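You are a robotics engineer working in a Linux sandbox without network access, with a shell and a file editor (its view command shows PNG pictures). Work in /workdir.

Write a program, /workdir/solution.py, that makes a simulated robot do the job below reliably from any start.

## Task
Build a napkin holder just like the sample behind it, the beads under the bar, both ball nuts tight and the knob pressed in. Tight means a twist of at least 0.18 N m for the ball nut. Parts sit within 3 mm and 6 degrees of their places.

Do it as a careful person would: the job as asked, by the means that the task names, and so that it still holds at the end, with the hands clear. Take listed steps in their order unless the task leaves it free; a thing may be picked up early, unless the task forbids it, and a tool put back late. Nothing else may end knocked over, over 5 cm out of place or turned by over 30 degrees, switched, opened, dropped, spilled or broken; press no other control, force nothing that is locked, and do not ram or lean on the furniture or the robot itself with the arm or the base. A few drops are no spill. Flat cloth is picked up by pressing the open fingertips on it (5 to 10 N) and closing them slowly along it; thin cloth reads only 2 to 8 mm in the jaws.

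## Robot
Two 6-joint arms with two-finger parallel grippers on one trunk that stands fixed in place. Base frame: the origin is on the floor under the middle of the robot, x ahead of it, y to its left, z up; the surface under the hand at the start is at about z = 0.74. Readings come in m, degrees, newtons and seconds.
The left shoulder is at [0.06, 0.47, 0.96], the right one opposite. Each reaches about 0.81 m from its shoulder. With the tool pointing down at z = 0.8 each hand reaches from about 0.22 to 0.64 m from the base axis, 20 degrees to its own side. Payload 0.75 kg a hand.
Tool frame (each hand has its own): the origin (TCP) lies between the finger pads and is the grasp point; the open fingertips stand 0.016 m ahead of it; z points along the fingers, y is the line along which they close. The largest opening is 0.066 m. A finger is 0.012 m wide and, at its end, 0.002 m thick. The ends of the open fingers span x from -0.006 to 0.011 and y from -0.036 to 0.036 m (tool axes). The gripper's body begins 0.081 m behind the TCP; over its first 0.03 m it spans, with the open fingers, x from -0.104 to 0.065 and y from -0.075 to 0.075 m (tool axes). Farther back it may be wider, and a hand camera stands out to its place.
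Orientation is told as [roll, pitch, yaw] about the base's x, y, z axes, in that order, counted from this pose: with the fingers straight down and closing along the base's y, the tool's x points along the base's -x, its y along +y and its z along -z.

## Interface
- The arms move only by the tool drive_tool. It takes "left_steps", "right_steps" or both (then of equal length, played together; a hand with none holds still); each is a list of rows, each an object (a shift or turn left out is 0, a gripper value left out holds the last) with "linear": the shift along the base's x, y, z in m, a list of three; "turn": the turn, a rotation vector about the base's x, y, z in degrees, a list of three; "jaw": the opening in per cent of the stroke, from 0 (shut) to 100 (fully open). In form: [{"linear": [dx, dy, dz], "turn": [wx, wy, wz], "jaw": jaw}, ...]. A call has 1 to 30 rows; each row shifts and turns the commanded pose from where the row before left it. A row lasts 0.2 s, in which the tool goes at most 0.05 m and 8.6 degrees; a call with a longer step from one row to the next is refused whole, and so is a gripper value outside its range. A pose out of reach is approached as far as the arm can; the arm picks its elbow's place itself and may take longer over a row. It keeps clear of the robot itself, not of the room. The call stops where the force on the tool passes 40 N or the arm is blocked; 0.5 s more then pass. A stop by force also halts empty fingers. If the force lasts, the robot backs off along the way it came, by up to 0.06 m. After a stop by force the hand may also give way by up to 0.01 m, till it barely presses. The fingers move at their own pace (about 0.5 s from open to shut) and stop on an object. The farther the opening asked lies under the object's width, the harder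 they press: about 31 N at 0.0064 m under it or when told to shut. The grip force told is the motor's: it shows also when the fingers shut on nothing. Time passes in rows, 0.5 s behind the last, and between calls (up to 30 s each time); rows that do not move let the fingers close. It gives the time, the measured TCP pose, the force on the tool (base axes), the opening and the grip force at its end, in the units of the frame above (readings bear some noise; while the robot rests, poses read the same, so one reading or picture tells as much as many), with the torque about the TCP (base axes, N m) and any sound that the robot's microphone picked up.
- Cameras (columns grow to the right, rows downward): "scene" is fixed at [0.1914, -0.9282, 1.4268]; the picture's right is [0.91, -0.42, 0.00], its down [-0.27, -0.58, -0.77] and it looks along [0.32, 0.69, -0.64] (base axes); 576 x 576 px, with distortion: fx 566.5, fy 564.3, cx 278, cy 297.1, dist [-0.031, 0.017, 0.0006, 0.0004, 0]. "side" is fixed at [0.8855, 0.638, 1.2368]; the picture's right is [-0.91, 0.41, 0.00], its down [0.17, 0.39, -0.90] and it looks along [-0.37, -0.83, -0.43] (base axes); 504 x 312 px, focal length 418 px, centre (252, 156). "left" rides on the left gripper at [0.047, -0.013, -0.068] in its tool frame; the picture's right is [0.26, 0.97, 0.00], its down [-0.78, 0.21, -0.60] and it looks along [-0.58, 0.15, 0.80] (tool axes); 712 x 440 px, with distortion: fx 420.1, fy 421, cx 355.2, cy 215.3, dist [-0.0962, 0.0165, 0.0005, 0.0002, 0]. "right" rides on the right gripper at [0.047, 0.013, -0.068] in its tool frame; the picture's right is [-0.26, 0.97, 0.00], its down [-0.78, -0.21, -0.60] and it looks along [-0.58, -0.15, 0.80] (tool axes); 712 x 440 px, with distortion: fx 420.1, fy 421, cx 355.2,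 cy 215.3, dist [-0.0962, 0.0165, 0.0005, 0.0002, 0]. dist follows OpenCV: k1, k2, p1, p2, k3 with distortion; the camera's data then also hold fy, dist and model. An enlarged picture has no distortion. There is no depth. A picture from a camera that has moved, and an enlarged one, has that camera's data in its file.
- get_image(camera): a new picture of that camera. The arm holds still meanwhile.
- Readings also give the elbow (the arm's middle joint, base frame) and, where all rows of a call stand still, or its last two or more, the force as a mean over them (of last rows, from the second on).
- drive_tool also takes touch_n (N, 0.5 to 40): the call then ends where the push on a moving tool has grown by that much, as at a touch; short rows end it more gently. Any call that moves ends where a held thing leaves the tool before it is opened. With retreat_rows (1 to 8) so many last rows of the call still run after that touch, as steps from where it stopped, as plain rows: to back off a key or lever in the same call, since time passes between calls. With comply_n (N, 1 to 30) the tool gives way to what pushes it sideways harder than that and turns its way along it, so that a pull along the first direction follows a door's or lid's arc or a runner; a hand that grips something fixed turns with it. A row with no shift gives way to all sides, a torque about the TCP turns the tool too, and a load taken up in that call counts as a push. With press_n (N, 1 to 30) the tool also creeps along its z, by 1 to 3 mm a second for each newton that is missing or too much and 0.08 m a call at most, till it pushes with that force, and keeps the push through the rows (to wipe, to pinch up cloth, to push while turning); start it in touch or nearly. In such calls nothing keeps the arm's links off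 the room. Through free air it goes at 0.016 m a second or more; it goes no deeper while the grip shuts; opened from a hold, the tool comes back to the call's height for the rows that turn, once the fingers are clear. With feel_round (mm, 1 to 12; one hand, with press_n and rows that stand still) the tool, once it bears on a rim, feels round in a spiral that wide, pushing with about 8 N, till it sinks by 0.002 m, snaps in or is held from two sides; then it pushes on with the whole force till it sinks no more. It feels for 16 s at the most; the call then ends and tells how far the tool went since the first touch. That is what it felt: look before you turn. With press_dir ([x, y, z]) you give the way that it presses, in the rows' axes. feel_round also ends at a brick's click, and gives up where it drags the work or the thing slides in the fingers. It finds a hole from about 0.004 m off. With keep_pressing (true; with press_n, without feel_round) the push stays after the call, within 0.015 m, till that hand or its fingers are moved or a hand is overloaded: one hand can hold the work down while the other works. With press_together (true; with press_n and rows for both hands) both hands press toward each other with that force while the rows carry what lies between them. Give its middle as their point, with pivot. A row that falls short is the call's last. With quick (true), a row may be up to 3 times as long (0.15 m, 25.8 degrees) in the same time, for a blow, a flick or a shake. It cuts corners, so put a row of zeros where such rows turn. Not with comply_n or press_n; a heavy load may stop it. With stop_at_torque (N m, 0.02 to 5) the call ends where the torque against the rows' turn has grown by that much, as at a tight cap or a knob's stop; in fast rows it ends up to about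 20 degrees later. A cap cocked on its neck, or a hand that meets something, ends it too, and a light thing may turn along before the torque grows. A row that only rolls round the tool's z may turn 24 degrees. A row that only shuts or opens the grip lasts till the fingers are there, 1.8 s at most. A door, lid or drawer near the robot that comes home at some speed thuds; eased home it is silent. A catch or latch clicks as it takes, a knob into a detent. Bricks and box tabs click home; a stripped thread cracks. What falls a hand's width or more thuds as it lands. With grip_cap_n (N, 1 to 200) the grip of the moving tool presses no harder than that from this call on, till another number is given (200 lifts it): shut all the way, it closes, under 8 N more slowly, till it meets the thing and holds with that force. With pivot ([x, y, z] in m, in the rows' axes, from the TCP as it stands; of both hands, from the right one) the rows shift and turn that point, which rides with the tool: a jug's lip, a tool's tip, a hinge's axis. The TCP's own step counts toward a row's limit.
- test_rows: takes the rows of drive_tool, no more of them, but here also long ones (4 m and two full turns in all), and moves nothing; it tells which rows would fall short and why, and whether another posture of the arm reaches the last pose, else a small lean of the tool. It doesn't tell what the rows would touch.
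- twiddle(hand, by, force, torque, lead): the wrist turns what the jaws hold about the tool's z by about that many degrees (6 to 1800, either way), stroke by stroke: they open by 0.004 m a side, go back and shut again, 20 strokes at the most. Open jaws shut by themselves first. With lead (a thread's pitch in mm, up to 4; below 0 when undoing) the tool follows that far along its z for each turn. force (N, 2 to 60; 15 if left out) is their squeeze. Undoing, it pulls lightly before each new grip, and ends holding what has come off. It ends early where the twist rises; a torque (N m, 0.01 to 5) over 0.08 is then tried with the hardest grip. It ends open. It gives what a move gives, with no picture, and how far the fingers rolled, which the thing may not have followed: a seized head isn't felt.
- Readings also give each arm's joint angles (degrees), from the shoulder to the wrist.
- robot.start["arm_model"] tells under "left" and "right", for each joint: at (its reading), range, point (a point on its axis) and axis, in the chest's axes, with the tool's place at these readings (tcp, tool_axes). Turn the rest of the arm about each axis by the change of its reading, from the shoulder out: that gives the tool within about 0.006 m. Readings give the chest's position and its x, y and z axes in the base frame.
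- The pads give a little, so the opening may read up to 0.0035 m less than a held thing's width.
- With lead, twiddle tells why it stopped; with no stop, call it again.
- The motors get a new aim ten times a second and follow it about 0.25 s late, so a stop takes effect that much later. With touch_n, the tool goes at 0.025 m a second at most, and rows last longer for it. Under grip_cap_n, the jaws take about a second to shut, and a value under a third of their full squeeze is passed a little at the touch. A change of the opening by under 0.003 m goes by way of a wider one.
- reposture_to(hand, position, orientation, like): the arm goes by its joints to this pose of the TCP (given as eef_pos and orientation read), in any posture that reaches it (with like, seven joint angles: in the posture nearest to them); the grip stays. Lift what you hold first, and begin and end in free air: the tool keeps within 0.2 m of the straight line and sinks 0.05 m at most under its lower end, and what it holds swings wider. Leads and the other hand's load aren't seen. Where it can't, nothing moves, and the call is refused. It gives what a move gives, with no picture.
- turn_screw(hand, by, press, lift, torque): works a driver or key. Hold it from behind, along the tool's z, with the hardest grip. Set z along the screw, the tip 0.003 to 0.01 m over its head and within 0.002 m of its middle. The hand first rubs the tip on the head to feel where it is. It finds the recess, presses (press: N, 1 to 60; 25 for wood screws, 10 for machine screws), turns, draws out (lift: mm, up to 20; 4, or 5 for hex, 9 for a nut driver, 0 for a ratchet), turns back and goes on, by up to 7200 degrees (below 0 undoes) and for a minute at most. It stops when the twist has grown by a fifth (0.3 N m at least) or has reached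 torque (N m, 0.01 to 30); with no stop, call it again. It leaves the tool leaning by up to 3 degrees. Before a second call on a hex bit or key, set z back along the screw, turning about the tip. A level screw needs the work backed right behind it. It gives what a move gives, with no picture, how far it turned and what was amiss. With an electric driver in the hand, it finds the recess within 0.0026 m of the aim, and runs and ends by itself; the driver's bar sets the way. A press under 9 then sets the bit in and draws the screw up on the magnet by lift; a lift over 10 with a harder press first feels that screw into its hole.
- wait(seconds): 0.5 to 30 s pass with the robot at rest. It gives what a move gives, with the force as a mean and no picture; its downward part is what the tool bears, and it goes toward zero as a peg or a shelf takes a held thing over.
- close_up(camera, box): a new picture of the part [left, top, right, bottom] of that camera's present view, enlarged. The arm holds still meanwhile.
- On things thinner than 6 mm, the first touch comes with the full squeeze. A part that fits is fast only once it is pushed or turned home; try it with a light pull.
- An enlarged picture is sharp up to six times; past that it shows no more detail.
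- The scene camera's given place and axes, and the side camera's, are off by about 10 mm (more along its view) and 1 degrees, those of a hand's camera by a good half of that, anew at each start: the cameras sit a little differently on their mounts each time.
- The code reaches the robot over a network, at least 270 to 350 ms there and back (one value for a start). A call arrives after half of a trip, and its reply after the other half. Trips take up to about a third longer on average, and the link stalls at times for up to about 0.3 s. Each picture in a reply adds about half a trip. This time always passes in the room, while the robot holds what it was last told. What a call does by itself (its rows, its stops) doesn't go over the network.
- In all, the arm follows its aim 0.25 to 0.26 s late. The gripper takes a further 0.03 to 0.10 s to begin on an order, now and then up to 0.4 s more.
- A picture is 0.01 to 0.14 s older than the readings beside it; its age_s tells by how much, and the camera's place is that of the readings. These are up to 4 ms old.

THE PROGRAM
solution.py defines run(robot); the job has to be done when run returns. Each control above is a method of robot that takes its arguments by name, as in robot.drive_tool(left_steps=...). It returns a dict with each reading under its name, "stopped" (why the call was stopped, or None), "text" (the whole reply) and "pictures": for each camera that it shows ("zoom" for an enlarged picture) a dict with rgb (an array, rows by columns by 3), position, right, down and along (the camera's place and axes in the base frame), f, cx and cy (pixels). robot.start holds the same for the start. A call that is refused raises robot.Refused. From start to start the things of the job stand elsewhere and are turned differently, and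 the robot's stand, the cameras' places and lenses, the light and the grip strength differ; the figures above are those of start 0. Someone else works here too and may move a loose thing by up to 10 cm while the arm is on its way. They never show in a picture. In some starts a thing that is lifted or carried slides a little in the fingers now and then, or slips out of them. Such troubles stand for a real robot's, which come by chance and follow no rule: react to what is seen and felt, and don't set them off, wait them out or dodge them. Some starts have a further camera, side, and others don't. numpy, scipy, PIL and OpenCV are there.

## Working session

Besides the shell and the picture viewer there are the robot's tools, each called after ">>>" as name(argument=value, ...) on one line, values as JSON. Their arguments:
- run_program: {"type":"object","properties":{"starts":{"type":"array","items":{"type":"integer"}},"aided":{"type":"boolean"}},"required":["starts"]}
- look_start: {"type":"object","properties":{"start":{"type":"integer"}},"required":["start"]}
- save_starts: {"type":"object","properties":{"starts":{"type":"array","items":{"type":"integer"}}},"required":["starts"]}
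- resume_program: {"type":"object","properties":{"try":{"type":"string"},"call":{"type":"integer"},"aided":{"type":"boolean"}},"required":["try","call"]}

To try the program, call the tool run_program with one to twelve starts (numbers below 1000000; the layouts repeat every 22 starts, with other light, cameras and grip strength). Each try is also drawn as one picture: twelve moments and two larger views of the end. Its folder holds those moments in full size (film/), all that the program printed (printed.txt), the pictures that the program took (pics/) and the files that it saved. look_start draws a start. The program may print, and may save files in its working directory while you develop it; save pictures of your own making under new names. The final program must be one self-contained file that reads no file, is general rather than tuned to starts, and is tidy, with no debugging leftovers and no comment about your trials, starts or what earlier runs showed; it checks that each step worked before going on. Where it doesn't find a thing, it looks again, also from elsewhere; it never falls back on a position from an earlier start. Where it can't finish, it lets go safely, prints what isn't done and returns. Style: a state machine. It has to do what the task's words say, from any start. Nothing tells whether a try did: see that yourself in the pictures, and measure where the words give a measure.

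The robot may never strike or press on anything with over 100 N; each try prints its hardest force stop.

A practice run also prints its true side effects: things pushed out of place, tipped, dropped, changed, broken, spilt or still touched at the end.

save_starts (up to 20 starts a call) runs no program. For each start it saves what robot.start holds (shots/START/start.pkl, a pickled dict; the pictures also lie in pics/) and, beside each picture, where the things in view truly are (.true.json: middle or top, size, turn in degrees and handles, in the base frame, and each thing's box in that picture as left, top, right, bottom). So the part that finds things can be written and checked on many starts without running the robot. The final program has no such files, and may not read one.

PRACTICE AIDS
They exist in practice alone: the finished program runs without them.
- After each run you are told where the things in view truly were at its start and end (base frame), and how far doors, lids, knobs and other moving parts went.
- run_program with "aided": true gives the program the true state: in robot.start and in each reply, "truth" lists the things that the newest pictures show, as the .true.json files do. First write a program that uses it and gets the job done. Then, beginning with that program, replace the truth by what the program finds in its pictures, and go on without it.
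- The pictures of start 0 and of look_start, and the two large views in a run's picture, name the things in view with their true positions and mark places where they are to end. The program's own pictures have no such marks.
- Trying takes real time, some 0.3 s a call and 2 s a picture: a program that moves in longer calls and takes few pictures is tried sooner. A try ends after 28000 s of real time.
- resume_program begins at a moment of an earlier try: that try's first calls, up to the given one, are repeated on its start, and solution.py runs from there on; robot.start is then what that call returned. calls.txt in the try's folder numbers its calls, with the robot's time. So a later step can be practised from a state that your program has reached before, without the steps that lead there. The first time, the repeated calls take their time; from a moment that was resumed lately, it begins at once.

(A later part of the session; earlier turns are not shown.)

```bash
cd /workdir; cat src/k_hands.py
```

```text
# ---------------------------------------------------------------- handling

ROD_GRASPS = sum((pinch(14, floor, tilt, cost=floor / 40) for floor in (28, 55, 82) for tilt in (0, 12, 24, 36, 45)), [])
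NUT_GRASPS = sum((pinch(25, 86, tilt) for tilt in (0, 12, 24, 36)), [])
PROBES = [np.zeros(3)] * 3 + [radius * MM * heading((k + radius) * 2.1) for radius in (1.1, 1.6, 2.2) for k in range(3)]
WOUND_BACK = 162 * DEG      # how far the last joint turns to each side in a stroke on a nut
NUT_DEPTH, NUT_JAW = 0.005, 0.037     # how far ahead of the tool's origin a nut is gripped, and the opening between strokes
SNUG, TIGHT = 0.12, 0.21    # N m


class Hands:
    """What the arms can do: get about, look, take, put down, put in, press, screw and pull."""

    def __init__(self, world, eyes, planner):
        self.world, self.eyes, self.planner, self.arms = world, eyes, planner, planner.arms

    # getting about

    def above(self, arm, T, height, step=0.025):
        """Joint angles that rise from T by up to that height, drawn toward the shoulder as far as the arm's length asks."""
        inward, path = unit((arm.shoulder - T[:3, 3]) * vec(1, 1, 0)), []
        for z in np.linspace(0, height, math.ceil(height / step) + 1)[1:]:
            tries = (arm.joints_for(shifted(T, UP * z + inward * d), 4 * DEG) for d in np.arange(0, 0.1, 0.004))
            path += list(itertools.islice((q for q in tries if q is not None), 1))
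        return path

    def headroom(self, arm, path, relief, width):
        poses = np.array([arm.tool_at(q) for q in path])
        points = list(hand_points(poses, width, 0.0))
        if arm.held:
            points.append(spread_out(poses @ arm.held.local, arm.held.kind.bulk))
        return min(relief.rooms(np.hstack(points), 19)[0].min(), clear_of_beam(poses).min() + 0.012)

    def go(self, arm, T, jaw=None, height=0.0):
        """Go to that height over a pose: up, across at the lowest level that is clear, and down."""
        end = arm.joints_for(T, 4 * DEG)
        if end is None:
            raise Trouble(f"the {arm.hand} hand cannot get there")
        relief, width = Relief(self.world.things()), max(arm.width, jaw or 0)
        rising = [arm.planned] + self.above(arm, arm.tool_at(arm.planned), 0.2)
        sinking = ([end] + self.above(arm, T, height))[-1:]
        sinking += self.above(arm, arm.tool_at(sinking[0]), 0.2)
        ways = []
        for level in np.arange(TABLE_Z, 1.15, 0.02):
            up, down = (path[:1] + [q for q in path[1:] if arm.tool_at(q)[2, 3] < level] for path in (rising, sinking))
            if not ways or (len(up), len(down)) != (len(ways[-1][1]), len(ways[-1][2])):
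                ways.append((self.headroom(arm, up[-1:] + arm.swing(up[-1], down[-1], 0.015), relief, width), up, down))
                if ways[-1][0] > 0.014:
                    break
        room, up, down = max(ways, key=lambda way: way[0])
        log("go", arm.hand, T[:3, 3], "room %.0f" % (room * 1e3), len(up), len(down))  #dbg
        if room < 0.002:
            raise Trouble(f"the {arm.hand} hand has no clear way")
        if len(up) > 1 and jaw is not None:
            arm.drive(up[1:])
            up = up[-1:]
        arm.drive(up[1:] + up[1:][-1:] + arm.swing(up[-1], down[-1], 0.032 if arm.held else 0.044) + down[::-1], jaw)

    def park(self, arm):
        side = math.copysign(1, arm.shoulder[1])
        T = pose(arm.shoulder + vec(0.2, side * 0.1, 0.09), tool_axes(side * 1.6))
        if norm((arm.T - T)[:3, 3]) > 0.03:
            self.go(arm, T)

    def travel(self, arm, T, jaw=None, height=0.0):
        for other in self.arms:
            if other is not arm:
                self.park(other)
        self.go(arm, T, jaw, height)

    def view(self, arm, target, distance=0.3, turn=0, slope=20):
        """Look at a point from that far, turned from the arm's own direction and sloping by about so many degrees."""
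        radial = math.atan2(*(target - arm.shoulder)[1::-1])
        ray = arm.mount[:3, :3] @ unit(vec(0, -0.2, 1))
        ways = np.array(list(itertools.product(range(-150, 151, 15), range(0, 51, 10), distance + vec(0, 0.04, 0.08))))
        axes = (tool_axes(radial + a * DEG, (b - 24) * DEG) for a, b, _ in ways)
        poses = np.array([pose(target - R @ (ray * way[2] + arm.mount[:3, 3]), R) for R, way in zip(axes, ways)])
        cost = arm.strain(poses) + (((ways - (turn, slope, distance)) / (40, 15, 0.04)) ** 2).sum(1)
        cost[poses[:, 2, 3] < 0.93] = np.inf
        if not np.isfinite(cost.min()):
            return None
        self.travel(arm, poses[cost.argmin()], None if arm.held else STROKE)
        return self.eyes.look(arm)

    def nearest(self, point):
        """The arm that has something in hand, or else the one nearer to the point."""
        return min(self.arms, key=lambda arm: (not arm.held, norm(point - arm.shoulder)))

    def hover(self, arm, T, target, jaw):
        """Go to a pose over T, clear of the target, from which the camera has that in view, and look."""
        poses = np.array([shifted(T, UP * up - T[:3, 2] * back) for up in (0, 0.018, 0.036, 0.06, 0.09) for back in (0, 0.02, 0.04)])
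        seen = np.array([apply(inv(P @ arm.mount), target) for P in poses])
        relief, height = Relief(self.world.things()), poses[:, 2, 3] - T[2, 3]
        low = height < max(0.034, relief.top(target, 3) + 0.012 - apply(T, TIP)[2])
        cost = (np.maximum(np.abs(np.arctan2(seen[:, 1], seen[:, 2])) / DEG - 17, 0) / 4) ** 2 + 15 * height + 9 * low
        cost += arm.strain(poses) + crowding(relief, shifted(poses, -UP * 0.012), jaw, 0.0)
        self.travel(arm, poses[cost.argmin()] if np.isfinite(cost.min()) else shifted(T, UP * 0.04), jaw)
        return self.eyes.look(arm)

    def sight(self, arm, fixture):
        """Look, if need be from higher up, and make sure of the fixture's place and of how the held part sits."""
        way = [arm.planned]
        view = self.eyes.look(arm)
        if arm.held:
            self.eyes.check_hold(view, arm)
            if arm.width < arm.held.grasp.width - 0.0036:
                raise Trouble(f"the {arm.held.kind.name} has slid in the fingers")
        while fixture not in view.marks:
            if len(way) > 4:
                raise Trouble(f"the {fixture.name} is not where it was")
            way += (self.above(arm, arm.tool_at(way[-1]), 0.05) + way[-1:] * 2)[:2]
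            arm.drive(way[-2:], rest=1)
            view = self.eyes.look(arm)
        if len(way) > 1:
            arm.drive(way[-2::-1])

    def poise(self, arm, T):
        """From nearby, come over the pose and down into it, ready to go on down."""
        q, offset = arm.joints_for(T, 6 * DEG), apply(arm.T, TIP) - apply(T, TIP)
        if q is None:
            raise Trouble(f"the {arm.hand} hand cannot get there")
        over = arm.joints_for(shifted(T, UP * offset[2]), 6 * DEG) if offset[2] > 0.012 and norm(offset[:2]) > 0.005 else None
        path = [] if over is None else arm.swing(arm.planned, over, 0.025) + [over]
        arm.drive(path + arm.swing(arm.planned if over is None else over, q, 0.025), run_up=arm.sides(q, -UP))

    def lower(self, arm, depth, pace=0.004):
        count = max(math.ceil(abs(depth) / pace), 1)
        if arm.slide([-UP * depth / count] * count, rest=1)["stopped"]:
            raise Trouble(f"the {arm.hand} hand ran into something")

    def rise(self, arm, height):
        """Go straight up by that height, however far the command had been ahead of the tool."""
        arm.planned = arm.q
        arm.drive(self.above(arm, arm.T, height, 0.006), rest=1)

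    def descend(self, arm, point, level, pace=0.005):
        """Go down till the point of the tool is at the level or is held up; tells by how much it stays above."""
        spare, depth = 0.008, apply(arm.T, point)[2] - level
        for _ in range(4):
            if depth < 0.0008 or spare < 0:
                break
            self.lower(arm, depth, pace)
            depth = apply(arm.T, point)[2] - level
            spare -= depth
        return depth

    def come_down(self, arm, T, point, within=0.0008):
        """Go straight down into the pose from a little above it; tells by how much the tool stays short."""
        self.poise(arm, shifted(T, UP * 0.02))
        arm.settle(shifted(T, UP * 0.02), point, within)
        short = self.descend(arm, point, apply(T, point)[2])
        log("down", difference(arm.T @ pose(point), T @ pose(point)) * U6, arm.force)  #dbg
        return short

    # taking and leaving

    def regard(self, view, part, reach=0.03):
        """Make sure of a loose part's place in a view."""
        if not self.eyes.refind(view, part, reach):
            self.eyes.refuted.append((part.kind, part.T[:3, 3]))
            part.lose()
            raise Trouble(f"a {part.kind.name} is not where it was")

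    def pick(self, move):
        """Take the part, or find that it lies otherwise than the move supposed."""
        arm, part, plain = move.arm, move.part, move.grasp.plain
        for _ in range(3):
            self.regard(self.hover(arm, move.taking, apply(move.taking, TIP), plain.width + 2 * move.grasp.gap + 0.001), part)
            grasps = [grasp for grasp in part.kind.grasps if grasp.plain is plain]
            new = self.planner.takes(arm, part, Relief(self.world.things(part)), grasps, move.taking).get(plain)
            if not new or new.effort > move.effort + 2.5:
                return False
            change, gap = difference(new.taking, move.taking), move.grasp.gap
            move.taking, move.grasp = new.taking, new.grasp
            if norm(change[:3]) < 0.01 and norm(change[3:]) < 16 * DEG and gap == move.grasp.gap:
                break
        part.failed.append((arm, plain))
        if self.come_down(arm, move.taking, TIP) > 0.0025:
            raise Trouble(f"the fingers did not get down beside the {part.kind.name}")
        gentle = part.seat is not None and move.grasp is not plain
        arm.play([], 0.0, **({"grip_cap_n": 5} if gentle else {}))
        log("grip %.1f %.1f" % (arm.width * 1e3, arm.squeeze), difference(arm.T, move.taking) * U6, arm.force)  #dbg
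        if not -0.0042 < arm.width - plain.width < 0.001 + 0.004 * gentle:
            arm.play([], plain.width + 2 * move.grasp.gap, grip_cap_n=200)
            raise Trouble(f"the fingers did not close on the {part.kind.name}")
        offset = apply(inv(arm.T) @ move.taking, TIP) - TIP
        part.move(arm.T @ pose(offset * vec(1, 0, 1)) @ inv(plain.T), arm=arm)
        part.grasp = plain
        self.rise(arm, 0.022)
        log("lift", difference(arm.T, move.taking) * U6, arm.force)  #dbg
        if gentle:
            arm.play([], 0.0, grip_cap_n=200)
        part.failed.pop()
        return True

    def letting_go(self, arm, spot, lift, seat=None):
        """The tool's pose that has the held part at the spot, in the handiest of the turns that are alike."""
        part = arm.held
        grasp = Grasp(inv(part.local), part.grasp.width)
        found = options(arm, spot @ part.kind.alike, [grasp], Relief(self.world.things()), lift, marks=marks_of(seat), tight=True)
        if not found:
            raise Trouble(f"the {part.kind.name} cannot be put there as it is held")
        return found[grasp][1]

    def let_go(self, arm, T, seat=None):
        part = arm.held
        arm.relax(0.0)
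        part.move(T, seat)
        arm.play([], part.grasp.width + 0.008)

    def set_down(self, arm, spot):
        part = arm.held
        self.travel(arm, self.letting_go(arm, spot, 0.022), height=0.04)
        self.eyes.check_hold(self.eyes.look(arm), arm)
        if self.come_down(arm, self.letting_go(arm, spot, 0.022), part.local[:3, 3], 0.003) > 0.004:
            raise Trouble(f"the {part.kind.name} met something on its way down")
        self.let_go(arm, Relief(self.world.things()).lay(part.kind, part.T))
        self.rise(arm, 0.02)

    def drag(self, move):
        """Draw a part along the table under the shut fingertips, or find that it lies otherwise than the move supposed."""
        arm, part, before = move.arm, move.part, move.part.T
        self.regard(self.hover(arm, move.taking, before[:3, 3], 0.0), part)
        slip, shift = (part.T - before)[:3, 3], move.shift
        if norm(slip) > 0.005 or abs(abs(part.T[2, 2]) - abs(before[2, 2])) > 0.3:
            return
        self.come_down(arm, shifted(move.taking, slip - UP * 0.0015), TIP)
        path = arm.straight(arm.T, shifted(arm.T, shift), 0.004)
        if not path:
            raise Trouble(f"the {arm.hand} hand cannot get there")
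        arm.planned, start = arm.q, arm.T
        arm.drive(path[:30], press_n=3, press_dir=[0, 0, -1])
        log("dragged", difference(arm.T, start) * U6, shift * 1e3, arm.force)  #dbg
        arm.lose_aim()
        part.move(shifted(move.spot, (slip + (arm.T - start)[:3, 3] - shift) * vec(1, 1, 0)))
        self.rise(arm, 0.03)
        self.regard(self.view(arm, part.T[:3, 3], 0.22) or self.eyes.look(arm), part, 0.02 + norm(shift))

    def put_down(self, arm, spot):
        """Get rid of the held part gently: over the spot if it can be reached, else right where the hand is."""
        if spot is not None:
            with contextlib.suppress(Trouble):
                self.travel(arm, self.letting_go(arm, spot, 0.022), height=0.04)
        part = arm.held
        if part:
            arm.slide([-UP * 0.008] * math.ceil((part.T[2, 3] - TABLE_Z) / 0.008), touch_n=4)
            self.let_go(arm, part.T)

    # putting in

    def height(self, part, seat):
        return part.T[2, 3] - seat.T[2, 3]

    def sink(self, arm, seat, entry):
        """Let the held part gently down past a height at which it has to find its way in; tells whether it did."""
        part, borne = arm.held, 0.0
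        for _ in range(5):
            over = self.height(part, seat) - entry
            if over < -0.0035 or arm.force[2] > 6 or borne > 5:
                break
            if over > 0.001:
                self.lower(arm, over + 0.0035, 0.003)
            else:
                borne += 2.5
                arm.bear(2.5, rest=1)
            log("sink", difference(part.T, shifted(seat.T, UP * entry))[:3] * 1e3, arm.force, borne)  #dbg
        return self.height(part, seat) < entry - 0.003

    def enter(self, arm, seat, placed):
        """Bring the held part over a seat and start it in; placed is the part's pose there, in the fixture's axes.

        Where it comes to bear on the rim, it is lifted and tried again, a little to one side after another."""
        part, entry, drift = arm.held, seat.entries[0], np.zeros(3)
        span, foot = part.kind.high[0] * (part.kind.length > 0.06), -placed[2, :3] * part.kind.depth

        def tool(offset=0.0):
            return shifted(seat.fixture.T @ placed, UP * (entry + 0.006) + offset) @ inv(part.local)
        self.travel(arm, tool(), height=0.016)
        self.sight(arm, seat.fixture)
        for probe in PROBES:
            self.poise(arm, tool(probe - drift))
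            self.sight(arm, seat.fixture)
            arm.settle(tool(probe - drift), apply(part.local, foot), 0.0006, span)
            if self.sink(arm, seat, entry):
                return
            drift += 0.4 * (apply(part.T, foot) - seat.T[:3, 3] - probe) * vec(1, 1, 0)
            drift *= min(1.0, 0.001 / norm(drift))
            self.rise(arm, 0.012)
        raise Trouble(f"the {part.kind.name} does not go in")

    def insert(self, arm, seat):
        """Bring the held part down into a seat, as far as it goes by itself; tells its pose there in the fixture's axes."""
        part = arm.held
        placed = inv(seat.fixture.T) @ self.letting_go(arm, seat.T, seat.entries[0] + 0.005, seat) @ part.local
        self.enter(arm, seat, placed)
        for entry in seat.entries[1:]:
            self.descend(arm, part.local[:3, 3], seat.T[2, 3] + entry + 0.004, 0.006)
            log("second", difference(part.T, shifted(seat.fixture.T @ placed, UP * entry)) * U6, arm.force)  #dbg
            swings = [] if self.sink(arm, seat, entry) else [1.2, -2.4, 3.6, -4.8, 6, -7.2, 3.6]
            while swings and self.height(part, seat) > entry - 0.003:
                arm.send([lever(part.T[:3, 3], arm.T[:3, 3]) @ vec(0, 0, 0, 0, 0, swings.pop(0) * DEG / 4)] * 4, rest=1)
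                log("wiggle", difference(part.T, shifted(seat.fixture.T @ placed, UP * entry)) * U6, arm.force)  #dbg
            if self.height(part, seat) > entry - 0.003:
                raise Trouble(f"the {part.kind.name} does not go over the spindles")
        self.descend(arm, part.local[:3, 3], seat.T[2, 3], 0.007 if seat.entries[-1] > 0.02 else 0.003)
        log("in", difference(part.T, seat.fixture.T @ placed) * U6, arm.force)  #dbg
        return placed

    def push(self, arm, seat):
        """Press down on a part as hard as its seat asks, the harder the more often it has stood too high."""
        reply = arm.bear(min(max(seat.push, 10) + 4 * seat.failures, 32) - max(arm.force[2] - 3, 0), rest=2)
        seat.fast |= "snap" in reply["text"]
        log("push", arm.T[:3, 3] * 1e3, arm.force)  #dbg

    def put_in(self, arm, seat, final):
        part = arm.held
        placed = self.insert(arm, seat)
        if final and seat.push:
            log("before", arm.T[:3, 3] * 1e3)  #dbg
            self.push(arm, seat)
        self.let_go(arm, shifted(seat.fixture.T @ placed, UP * max(self.height(part, seat), 0)), seat)

    def poke(self, seat, point):
        """Press on a point of a seated part with the shut fingertips; tells with which arm, if any can."""
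        relief = Relief(self.world.things(seat.part))
        found = [(cost + grasp.cost, arm, T) for arm in self.arms
                 for grasp, (cost, T) in options(arm, pose(point) @ UPRIGHT, POKES, relief, 0.022, marks=marks_of(seat)).items()]
        if not found:
            return None
        _, arm, T = min(found, key=lambda item: item[0])
        local = inv(seat.fixture.T) @ T
        self.travel(arm, T, 0.0, 0.035)
        self.sight(arm, seat.fixture)
        self.come_down(arm, shifted(seat.fixture.T @ local, -UP * 0.002), TIP)
        self.push(arm, seat)
        arm.relax(0.0)
        return arm

    # screwing

    def winding(self, arm, point):
        """The upright pose over a point from which the last joint has a whole stroke before it."""
        poses = np.array([pose(point, tool_axes(a * DEG)) for a in range(0, 360, 2)])
        miss = np.abs(arm.solve(poses)[:, 5] + WOUND_BACK)
        if np.isnan(miss).all():
            raise Trouble(f"the {arm.hand} hand cannot get there")
        return poses[np.nanargmin(miss)]

    def start_nut(self, arm, seat):
        """Set the held nut on its rod and give it the first turn."""
        nut = arm.held
        R = self.winding(arm, seat.T[:3, 3] + UP * seat.entries[0])[:3, :3]
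        self.enter(arm, seat, inv(seat.fixture.T) @ pose(seat.T[:3, 3], R @ nut.local[:3, :3]))
        arm.roll(WOUND_BACK - arm.q[5], 20 * DEG)
        arm.relax(0.005)
        nut.move(shifted(seat.T, UP * 0.005), seat)
        arm.play([], NUT_JAW)

    def reach_nut(self, seat):
        """Come down with open fingers about a nut that is on its rod."""
        arm = self.nearest(seat.T[:3, 3])
        self.travel(arm, self.winding(arm, seat.part.T[:3, 3] + UP * NUT_DEPTH), NUT_JAW, 0.035)
        self.wind_back(arm, seat)
        return arm

    def wind_back(self, arm, seat):
        """Turn the open fingers back for a new stroke, and see to it that the nut is well between them."""
        arm.roll(-WOUND_BACK - arm.q[5], 23.5 * DEG)
        for slack in (1.0, 1.0, 1.2, 1.5):
            if not self.eyes.follow_nut(arm, seat):
                seat.part.lose()
                raise Trouble("the ball nut is not on its rod")
            place = seat.part.T[:3, 3]
            if (np.abs(apply(inv(arm.T), place) - UP * NUT_DEPTH) < slack * mm(2, 3, 4.5)).all():
                return
            arm.planned = arm.q
            self.come_down(arm, self.winding(arm, place + UP * NUT_DEPTH), np.zeros(3))
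            arm.relax(0.001)
        raise Trouble("the fingers do not come to stand about the ball nut")

    def twist(self, arm, angle, rate, torque):
        """Turn the gripped nut by up to the angle; tells whether it withstood the torque."""
        held = abs(arm.width - 0.023) < 0.003
        stop = held and arm.roll(angle, rate, stop_at_torque=torque)["stopped"]
        log("twist", torque, bool(stop), "q6 %.0f" % (arm.q[5] / DEG), arm.moment, arm.force, "w %.1f" % (arm.width * 1e3))  #dbg
        return bool(stop) and "torque" in stop

    def stroke(self, arm):
        """Grip the nut, spin it and let it go; tells whether it came to a stop."""
        arm.play([], 0.0)
        stopped = self.twist(arm, 2 * WOUND_BACK, 20 * DEG, 0.1)
        arm.play([], NUT_JAW)
        return stopped

    def wrench(self, arm, press):
        """Grip the nut, take up the slack, and turn it hard while pressing, so that the base does not turn along."""
        arm.play([], 0.0)
        tight = self.twist(arm, 50 * DEG, 2 * DEG, SNUG)
        if tight:
            arm.bear(press)
            arm.roll(2 * DEG, 2 * DEG)
            tight = self.twist(arm, 27 * DEG, 1.5 * DEG, TIGHT)
        arm.relax(0.0)
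        arm.play([], NUT_JAW)
        return tight

    # moving the base

    def pull(self, rod, poses):
        """Draw the base along by one of its rods, so that it goes through about these poses."""
        base = self.world.base
        places = [apply(T, RODS[rod]) for T in [base.T] + poses]
        distance = self.planner.distances(np.array(places))
        arm = self.arms[distance.max(1).argmin()]
        offset = places[distance[self.arms.index(arm)].argmax()] - places[0]
        capped = any(seat.kind is NUT and seat.part and norm((seat.T[:3, 3] - places[0])[:2]) < 0.01 for seat in self.world.seats)
        grasps, thickness, jaw = (NUT_GRASPS, 0.023, NUT_JAW) if capped else (ROD_GRASPS, 0.005, 0.026)
        found = options(arm, pose(places[0]) @ UPRIGHT, grasps, Relief(self.world.things()), 0.03, tight=True)
        found = [(cost + grasp.cost + min(arm.strain(shifted(T, offset)), 9), T) for grasp, (cost, T) in found.items()]
        if not found:
            raise Trouble("the base's rod cannot be reached")
        T = min(found, key=lambda item: item[0])[1]
        self.travel(arm, T, jaw, ROD_TOP + BASE_Z + 0.025 + 0.015 * capped - apply(T, TIP)[2])
        self.sight(arm, base)
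        self.come_down(arm, shifted(T, apply(base.T, RODS[rod]) - places[0]), TIP, 0.0015)
        arm.play([], 0.0)
        if abs(arm.width - thickness) > 0.003:
            arm.play([], jaw)
            raise Trouble("the fingers did not close on the base's rod")
        start, path, goal = arm.T, [], base.T
        for a, b, after in zip(places, places[1:], poses):
            piece = arm.straight(shifted(start, a - places[0]), shifted(start, b - places[0]), 0.006)
            if piece is None:
                break
            path, goal = path + piece, after
        self.eyes.base_drawn(goal, rod)
        try:
            arm.drive(path, rest=1)
        finally:
            arm.play([], jaw)
        return arm
```

```bash
cd /workdir; cat src/c_shapes.py src/f_kit.py; cat src/dev_log.py | sed -n 1,150p
```

```text
# ---------------------------------------------------------------- the kit, in mm

TABLE_Z = 0.740
TRAY_Z = TABLE_Z + 16 * MM
BASE_Z = TABLE_Z + 20 * MM
ROD_X, ROD_TOP = 80 * MM, 91.5 * MM
HOLES_Y = vec(-60, -31, 31, 60) * MM
SLOT_Y = -70 * MM
PLINTH_Z = TABLE_Z + 40 * MM


def mm(*values):
    return np.array(values, float) * MM


def slot_shape():
    shape = Shape().box(mm(-40, -7.4, 0), mm(40, 7.4, 11.8), bottom=False)
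    for k in (-1, 1):
        shape.line(mm(-35.5, 3.5 * k, 11.8), mm(35.5, 3.5 * k, 11.8), UP, UP, darker=vec(0, -k, 0))
        shape.line(mm(35.5 * k, -3.5, 11.8), mm(35.5 * k, 3.5, 11.8), UP, UP, darker=vec(-k, 0, 0))
    return shape


def base_shape():
    shape = block_shape(98, 78, 20)
    for x in (-ROD_X, ROD_X):
        for y in HOLES_Y:
            shape.circle(vec(x, y, 0), 4 * MM, hole=True)
        shape.round(mm((2.75, 2), (2.75, 90.5), (1.8, 91.5)), (x, 0, 0), 0.002).post(2.9 * MM, 0, ROD_TOP, (x, 0, 0))
        shape.circle(vec(x, 0, ROD_TOP), 1.8 * MM, n=10)
    return shape


def block_shape(half_x, half_y, height):
    return Shape().box(mm(-half_x, -half_y, -height), mm(half_x, half_y, 0), bottom=False, step=0.004)


def peg_shape():
    return Shape().post(2.5 * MM, 0, 10 * MM)


def spindle_shape():
    half = [(6.45, 13.3), (6.15, 15.3), (5, 19.4), (6.15, 23.4), (6.5, 25.4), (6.5, 30)]
    tenon = [(4, 30), (4, 39), (2.5, 40.5)]
    shape = Shape().round(mm(*[(r, -z) for r, z in half[::-1]], *half))
    shape.round(mm(*tenon)).round(mm(*[(r, -z) for r, z in tenon[::-1]]))
    for k in (-1, 1):
        shape.circle(mm(0, 0, 30 * k), 6.5 * MM, k).circle(mm(0, 0, 40.5 * k), 2.5 * MM, k, n=10)
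        shape.post(6.5 * MM, 24.5 * MM * k, 30 * MM * k)
    return shape.post(6.5 * MM, -15 * MM, 15 * MM).post(5.3 * MM, -25 * MM, 25 * MM).post(4 * MM, -40 * MM, 40 * MM)


def collar_shape():
    shape = Shape().round(mm((7.3, -4), (8, -3.3), (8, 3.3), (7.3, 4)), step=0.0007)
    for k in (-1, 1):
        shape.circle(mm(0, 0, 4 * k), 3.5 * MM, k, hole=True)
        shape.rim(4 * k * MM, 7.3 * MM, UP * k, vec(1, 0, k)).rim(3.3 * k * MM, 8 * MM, vec(1, 0, k), vec(1, 0, 0))
        shape.post(7.3 * MM, 4 * k * MM, 3.3 * k * MM, top_radius=8 * MM)
    return shape.post(8 * MM, -3.3 * MM, 3.3 * MM)


def bead_shape():
    shape = Shape().ball(mm(0, 0, 0), 9.22 * MM, -6 * MM, 6 * MM)
    for k in (-1, 1):
        shape.circle(mm(0, 0, 6 * k), 3.4 * MM, k, hole=True).rim(6 * k * MM, 7 * MM, UP * k, vec(1, 0, 0.8 * k))
        shape.post(7 * MM, 6 * k * MM, 0, top_radius=9.2 * MM)
    return shape


def strip_shape(half_length, half_width, holes):
    shape = Shape().box(mm(-half_length, -half_width, -6), mm(half_length, half_width, 6))
    for x, radius in holes:
        for k in (-1, 1):
            shape.circle(mm(x, 0, 6 * k), radius * MM, k, hole=True)
    return shape


def rail_shape():
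    return strip_shape(75, 11, [(0, 3.6), (-31, 4.2), (31, 4.2), (-60, 4.2), (60, 4.2)])


def bar_shape():
    return strip_shape(94, 12, [(0, 3.6), (-80, 3.8), (80, 3.8)])


def plate_shape():
    return Shape().box(mm(-35, -3, -14), mm(35, 3, 14))


def nut_shape():
    shape = Shape().ball(mm(0, 0, 0), 12.5 * MM, -10.3 * MM).round(mm((7, -12.5), (7, -10.4)), step=0.0005)
    shape.circle(mm(0, 0, -12.5), 7 * MM, -1, n=28).circle(mm(0, 0, -12.5), 3.2 * MM, -1, hole=True)
    for k in (-1, 1):
        shape.post(12.5 * MM, 0, 7 * MM * k, top_radius=10.4 * MM).post(10.4 * MM, 7 * MM * k, 12 * MM * k, top_radius=4.5 * MM)
    return shape


def knob_shape():
    shape = Shape().round(mm((3, -8), (4, -7), (4, 0)))
    shape.round(mm((8, 0), (8, 3), (5, 6), (5, 10), (11, 13), (11, 20.5), (10.3, 22.2), (8.5, 23)))
    outward = vec(1, 0, 0)
    shape.rim(0, 8 * MM, -UP, outward).rim(13 * MM, 11 * MM, vec(1, 0, -2), outward)
    shape.rim(22.6 * MM, 9.8 * MM, vec(1, 0, 2), vec(2, 0, 1))
    return shape.post(11 * MM, 13 * MM, 22.5 * MM).post(8 * MM, 0, 3 * MM).post(4.5 * MM, -8 * MM, 13 * MM)


def finger_edges(width):
    """The outline of the two fingers that their own camera sees, in the tool's axes."""
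    shape = Shape()
    for k in (-1, 1):
        def at(x, y, z):
            return vec(x * MM, k * (width / 2 + y * MM), z * MM)
        inward, front = vec(0, -k, 0), vec(1, 0, 0)
        near, far = at(8.1, 0.07, 16), at(-1.9, 0.07, 16)
        shape.line(near, far, inward, inward, 0.0005, -UP).line(far, at(-15.8, 3.9, -24), inward, inward, 0.0007, front)
        shape.line(at(8.1, 1.6, 16), at(16.25, 18.9, -24), front, front, 0.0007, inward)
        shape.line(near, at(16.06, 3.9, -24), inward, inward, 0.001)
    return shape


def finger_solids(width):
    tip = mm((8.1, 0, 16), (-1.9, 0, 16), (8.1, 1.6, 16), (-1.9, 1.6, 16),
             (17.5, 4.4, -30), (-18, 4.4, -30), (17.5, 21.5, -30), (-18, 21.5, -30))
    root = mm((17.5, 4.4, -30), (-18, 4.4, -30), (17.5, 24, -28), (-18, 24, -28), (24, 12, -34),
              (26, 12, -60), (26, 36, -60), (24, 33, -34), (-24, 5, -60), (-24, 36, -60))
    return [(corners + vec(0, width / 2, 0)) * vec(1, k, 1) for k in (-1, 1) for corners in (tip, root)]


# ---------------------------------------------------------------- kinds of parts

TEAL = (-2.5, -3.0, -0.6), (1.5, -0.22, 0.4)        # bounds on the hues of View.hues
BRASS = (-1.8, 0.05, 0.52), (1.5, 0.8, 3.0), (0.5, -0.05, 0.28), (2.0, 0.25, 3.0)
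PALE = (-0.7, 0.08, 0.1), (1.2, 0.42, 0.58)
DARK = (-3.0, 0.06, -0.1), (-0.2, 0.55, 0.4)
WALNUT = (-1.5, 0.1, -0.1), (0.05, 0.5, 0.3)
GREY_GREEN = (-0.4, -0.16, -0.15), (1.0, 0.1, 0.24)

TIP = mm(3.1, 0, 16)                                # the middle of the fingertips' ends, in the tool's axes
ON_SIDE = rot_x(math.pi / 2)
HALF_TURNS = [np.eye(3), rot_z(math.pi), rot_x(math.pi), rot_y(math.pi)]


def turns(step, over=360):
    return [rot_z(a * DEG) for a in range(0, over, step)]


class Grasp:
    """A way to pinch a part: the tool's pose T in the part's axes, the width there, and the gap left beside it when open.

    With a fitting grasp the part can be put in its place. A skewed one turns into its plain one as the fingers shut."""

    def __init__(self, T, width, cost=0.0, fitting=True, gap=4 * MM, plain=None):
        self.T, self.width, self.cost, self.fitting, self.gap, self.plain = T, width, cost, fitting, gap, plain or self


def pinch(width, floor, tilt, along=0, cost=0.0, fitting=True, frame=np.eye(3), skews=()):
    """Grasps that close along the frame's y, tilted along its x, with the fingers' lowest corner at the height floor."""
    t = tilt * DEG
    T = pose(mm(along + 3.5 * math.sin(t), 0, floor + 5 * abs(math.sin(t))), tool_axes(0, t)) @ pose(-TIP)
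    plain = Grasp(pose(R=frame) @ T, width * MM, cost + ((tilt - 6) / 35) ** 2, fitting)
    grasps, middle = [plain], pose(mm(along, 0, floor + 4))
    for yaw, lean in skews:
        skewed = shifted(middle @ pose(R=rot_z(yaw * DEG) @ rot_x(lean * DEG)) @ inv(middle) @ T, mm(0, 0, 0.1 * abs(lean)))
        grasps.append(Grasp(pose(R=frame) @ skewed, plain.width, abs(yaw) / 10 + abs(lean) / 5, fitting,
                            (4 + 0.1 * abs(yaw) + 0.08 * abs(lean)) * MM, plain))
    return grasps


class Kind:
    """What is known of a sort of part: its looks, the turns that leave it the same, how it can lie and be held."""

    def __init__(self, name, shape, tint, alike, rests, grasps, stands=True):
        self.name, self.shape, self.tint, self.grasps, self.stands = name, shape, tint, sum(grasps, []), stands
        self.alike = np.array([pose(R=R) for R in alike])
        self.rests = [pose(mm(0, 0, height), R) for R, height in rests]
        corners = np.vstack(shape.solids)
        self.low, self.high = corners.min(0), corners.max(0)
        self.length, self.depth = float((self.high - self.low).max()), -self.low[2]
        self.round = len(alike) > 4
        steps = [np.linspace(a, b, math.ceil((b - a) / 0.014) + 1) for a, b in zip(self.low, self.high)]
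        self.bulk = np.array(list(itertools.product(*steps)))

    def resting(self, rests):
        """These rests, turned about the vertical in steps so fine that one of them matches."""
        step = 3 if self.length > 0.1 else 6 if self.length > 0.05 else 15
        poses = []
        for rest in rests:
            over = step if self.round and abs(rest[2, 2]) > 0.99 else 360 if len(self.alike) == 24 else 180
            poses += [pose(R=R) @ rest for R in turns(step, over)]
        return poses


def ring_kind(name, tint, shape, radius, half_height, floor):
    grasps = [pinch(2 * radius, floor + raised, tilt, cost=0.5 * raised)
              for tilt in (-45, -30, -15, 0, 8, 16, 24, 32, 45, 60) for raised in (0, 1.5)]
    grasps += [pinch(2 * radius, floor + raised, tilt, fitting=False) for tilt in (-90, -75, 75, 90) for raised in (0, 2)]
    grasps += [pinch(2 * half_height, -2, tilt, along, 1.0, False, ON_SIDE) for tilt in (0, 20) for along in (-3, 0, 3)]
    return Kind(name, shape, tint, [R @ F for R in turns(15) for F in HALF_TURNS[::2]],
                [(np.eye(3), half_height), (ON_SIDE, radius)], grasps)


def strip_kind(name, tint, shape, half_width, places):
    skews = sorted({(yaw * k, lean * j) for yaw, lean in ((12, 0), (24, 0), (0, 8), (0, 15), (15, 8), (24, 15))
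                    for k in (-1, 1) for j in (-1, 1)})
    grasps = [pinch(2 * half_width, -4.5, tilt, along, (along / 25) ** 2 * 0.5, abs(along) <= 22, skews=skews * (tilt > 10))
              for tilt in (-15, 0, 10, 20, 30, 38) for along in places]
    grasps += [pinch(2 * half_width, -1.5, tilt, along, 1.5 + (along / 25) ** 2 * 0.5, abs(along) <= 22)
               for tilt in (0, 15) for along in places]
    grasps += [pinch(12, 2, tilt, along, (along / 25) ** 2 * 0.5, False, ON_SIDE) for tilt in (0, 15, 30) for along in places]
    return Kind(name, shape, tint, HALF_TURNS, [(np.eye(3), 6), (ON_SIDE, half_width)], grasps)


def spindle_kind(name, tint):
    grasps = [pinch(13, floor, tilt, cost=cost + 1.5 * (tilt < -9)) for floor, cost in ((-3, 0.0), (7, 0.3), (22.5, 1.2))
              for tilt in (-55, -40, -8, 0, 6, 12, 18, 28, 40, 55)]
    return Kind(name, spindle_shape(), tint, [R @ F for R in turns(15) for F in HALF_TURNS[::2]], [(ON_SIDE, 6.5)],
                grasps, stands=False)


BEAD = ring_kind("bead", TEAL, bead_shape(), 9.4, 6, -4.5)
COLLAR = ring_kind("collar", BRASS, collar_shape(), 8, 4, -2.8)
BAR = strip_kind("bar", TEAL, bar_shape(), 12, (-84, -55, -22, 0, 22, 55, 84))
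RAIL = strip_kind("rail", PALE, rail_shape(), 11, (-68, -45, -18, 0, 18, 45, 68))
DARK_SPINDLE = spindle_kind("dark spindle", DARK)
PALE_SPINDLE = spindle_kind("pale spindle", PALE)
PLATE = Kind("name plate", plate_shape(), PALE, HALF_TURNS[:2], [(np.eye(3), 14), (ON_SIDE, 3)],
             [pinch(6, 2, tilt, along, (along / 20) ** 2 * 0.5, skews=[(0, lean) for lean in (-26, -21, -16, -11, -6, 6, 11, 16, 21, 26)])
              for tilt in (-15, 0, 10, 20, 30, 40, 50) for along in (-28, -14, 0, 14, 28)])
NUT = Kind("ball nut", nut_shape(), DARK, turns(15), [(np.eye(3), 12.5)],
           [pinch(25, -7, 0, along=-3.1)] + [pinch(25, -7, tilt, fitting=False) for tilt in (-15, 12, 24, 35)])
KNOB = Kind("knob", knob_shape(), BRASS, turns(15), [(np.eye(3), 0), (rot_x(100 * DEG), 7.5), (rot_x(math.pi), 23)],
            [pinch(22, 12, tilt) for tilt in (-50, -35, -15, 0, 8, 16, 24, 35, 50)], stands=False)
SPINDLES = (DARK_SPINDLE, PALE_SPINDLE)


# ---------------------------------------------------------------- the holder


class Seat:
    """A place for a part in a fixture. Going down, the part first meets something at the first of the heights entries."""

    def __init__(self, kind, local, entries, push):
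        self.kind, self.local, self.entries, self.push = kind, local, mm(*entries), push
        self.fixture, self.part, self.failures = None, None, 0
        self.fast = self.done = False       # whether the part has been felt or heard to be fast, and seen to be in place

    @property
    def T(self):
        return self.fixture.T @ self.local


def holder_seats(spindle_kinds):
    """The holder's seats in the order of work; the spindles' kinds are listed hole by hole."""
    def on_rods(kind, height, entries, push, R=None):
        return [Seat(kind, pose((x, 0, height * MM), R), entries, push) for x in (-ROD_X, ROD_X)]
    holes = [(x, y, 30 * MM) for x in (-ROD_X, ROD_X) for y in HOLES_Y]
    return [on_rods(BEAD, 6, [91.5], 0),
            [Seat(BAR, pose(mm(0, 0, 18)), [79.5], 0)],
            [Seat(kind, pose(hole), [10.5], 14) for kind, hole in zip(spindle_kinds, holes)],
            [Seat(PLATE, pose((0, SLOT_Y, 17.8 * MM)), [8], 20)],
            on_rods(RAIL, 66, [31.5, 10.5], 30, rot_z(math.pi / 2)),
            on_rods(COLLAR, 76, [19.5], 0),
            on_rods(NUT, 92.5, [11.5], 0),
            [Seat(KNOB, pose(mm(0, 0, 24)), [8], 28)]]


def rack_seats():
    sockets = [Seat(PALE_SPINDLE, pose(mm(x, y, 30)), [10.5], 0) for x in (-30, 40) for y in (-84, -28, 28, 84)]
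    return sockets + [Seat(PLATE, pose(mm(110, 0, 17.8), rot_z(math.pi / 2)), [8], 0)]


SLOT = slot_shape()
BASE_MEMBERS = [(base_shape(), SAME), (SLOT, pose((0, SLOT_Y, 0)))]
TRAY_MEMBERS = [(block_shape(150, 120, 16), SAME)]
RACK_MEMBERS = TRAY_MEMBERS + [(SLOT, pose(mm(110, 0, 0), rot_z(math.pi / 2)))] + [
    (peg_shape(), pose(mm(-105, y, 0))) for y in (-84, -28, 28, 84)]
ON_PLINTH = pose(mm(0, 0, 20), rot_z(-35 * DEG))
SAMPLE_MEMBERS = [(block_shape(123, 128, 40), SAME)] + [(shape, ON_PLINTH @ M) for shape, M in BASE_MEMBERS + [
    (seat.kind.shape, seat.local) for group in holder_seats(SPINDLES * 4) for seat in group]]


# ---------------------------------------------------------------- development recorder
import pickle as _pickle, time as _time, traceback as _traceback, os as _os


RESUME = None


class Recorder:
    def __init__(self, robot):
        self._robot = robot
        self._file = open("log.pkl", "wb")
        self.Refused = robot.Refused
        self.start = robot.start
        self.now = robot.start
        if RESUME:
            self.start = _pickle.load(open("/workdir/runs/%s/log.pkl" % RESUME[0], "rb"))[2]
            for p in self.start["pictures"].values():
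                p["rgb"] = cv2.imdecode(p["rgb"], 1)[:, :, ::-1].copy()
        self.count = 0
        self._dump("start", {}, self.start)
        if RESUME:
            self.count = RESUME[1]

    def _dump(self, name, kw, reply):
        r = dict(reply)
        r["pictures"] = {c: {**p, "rgb": cv2.imencode(".png", p["rgb"][:, :, ::-1], [cv2.IMWRITE_PNG_COMPRESSION, 1])[1]}
                         for c, p in reply.get("pictures", {}).items()}
        _pickle.dump((name, kw, r), self._file)
        self._file.flush()

    def note(self, tag, data):
        _pickle.dump(("note", tag, data), self._file)

    def __getattr__(self, name):
        def call(**kw):
            try:
                reply = getattr(self._robot, name)(**kw)
            except self.Refused as e:
                _pickle.dump(("refused", (name, kw), str(e)), self._file)
                raise
            self.count += 1
            _LOG["t"] = reply.get("time", _LOG.get("t", 0))
            self._dump(name, kw, reply)
            _LOG["reply"] = reply
            return reply
        return call


U6 = np.array([1e3, 1e3, 1e3, 1 / DEG, 1 / DEG, 1 / DEG])
np.set_printoptions(linewidth=200, suppress=True, precision=2)
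_LOG = {"file": None, "robot": None}


def log(*a):
    r = _LOG["robot"]
    a = [round(x, 3) if isinstance(x, (float, np.floating)) else x for x in a]
    print("[%d]" % (r.count if r else 0), *a, file=_LOG["file"], flush=True)


def note_view(eyes, arm, view):
    if _LOG["robot"]:
        _LOG["robot"].note("view", (arm.hand, view.T, arm.T, arm.width, [(f.name, f.T) for f in eyes.world.fixtures],
                                    [(p.kind.name, p.T) for p in eyes.world.parts if p.local is not None]))


def note_part(part):
    if _LOG["robot"] and part.local is not None:
        _LOG["robot"].note("part", (part.kind.name, part.T))


def record(robot):
    _LOG["file"] = open("out.txt", "w")
    _LOG["robot"] = Recorder(robot)
    return _LOG["robot"]


def log_reply(arm, reply):
    extra = {k: v for k, v in reply.items() if k not in ("text", "pictures", "truth", "stopped", "time", "stops so far") and not k.startswith(("left", "right", "chest"))}
    if reply["stopped"] or extra:
        log("  !", arm.hand, reply["stopped"], extra, arm.force, "w %.1f" % (arm.width * 1e3))


def note_state(job, state):
    log("STATE", state.__name__, "t=%.0f cpu=%.0f" % (_LOG.get("t", 0), _time.process_time()))
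    w = job.world
    if not w.parts:
        return
    every = w.stores + _LOG.setdefault("seats", w.seats)
    def grasp(p):
        return p.grasp and next((i for i, g in enumerate(p.kind.grasps) if g is p.grasp), None)
    snap = dict(state=state.__name__, belief=(job.belief.mean, job.belief.covariance, job.belief.slots), outline=w.outline,
                scene=job.eyes.told_scene,
                arms=[{k: v for k, v in vars(a).items() if k in ("aim", "planned", "axis", "q", "width", "told_mount", "kinematics_state")} | {"kin": vars(a.kinematics)} for a in job.arms],
                parts=[(p.local, every.index(p.seat) if p.seat else None, job.arms.index(p.arm) if p.arm else None, grasp(p)) for p in w.parts],
                done=[s.done for s in every], seat=every.index(job.seat) if job.seat else None, arm=job.arms.index(job.arm) if job.arm else None)
    _pickle.dump(snap, open("snap_%04d_%s.pkl" % (_LOG["robot"].count, state.__name__), "wb"))


def load_state(job, path):
    snap = _pickle.load(open(path, "rb"))
    w = job.world
    job.belief.mean, job.belief.covariance, job.belief.slots = snap["belief"]
    w.lay_out([DARK_SPINDLE, PALE_SPINDLE, PALE_SPINDLE, DARK_SPINDLE] * 2)
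    w.outline = snap["outline"]
    every = w.stores + _LOG.setdefault("seats", w.seats)
    for a, d in zip(job.arms, snap["arms"]):
        vars(a.kinematics).update(d.pop("kin"))
        vars(a).update(d)
    for p, (local, seat, arm, g) in zip(w.parts, snap["parts"]):
        p.local, p.seat, p.arm = local, None if seat is None else every[seat], None if arm is None else job.arms[arm]
        p.grasp = None if g is None else p.kind.grasps[g]
        if p.seat:
            p.seat.part = p
        if p.arm:
            p.arm.held = p
    for s, d in zip(every, snap["done"]):
        s.done = d
    job.seat = None if snap["seat"] is None else every[snap["seat"]]
    job.arm = None if snap["arm"] is None else job.arms[snap["arm"]]
    return getattr(job, snap["state"])


def start_number():
    return int(_os.getcwd().split("start")[-1].split("_")[0])


def dev_start(job):
    if RESUME:
        return load_state(job, "/workdir/runs/%s/snap_%04d_%s.pkl" % RESUME)
    return job.survey


def truth(*names):
    t = _LOG["reply"].get("truth") or []
    t = t.get("things", []) if isinstance(t, dict) else t
    return [{k: v for k, v in x.items() if k not in ("size", "box", "foot_top_z")} for x in t if any(n in x["name"] for n in names)]


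def said(reply):
    return [l for l in reply["text"].split("\n") if not l.startswith(("left_", "right_", "chest", "time")) and "joints allow" not in l]


def dev_offset(part):
    return np.zeros(3)
```

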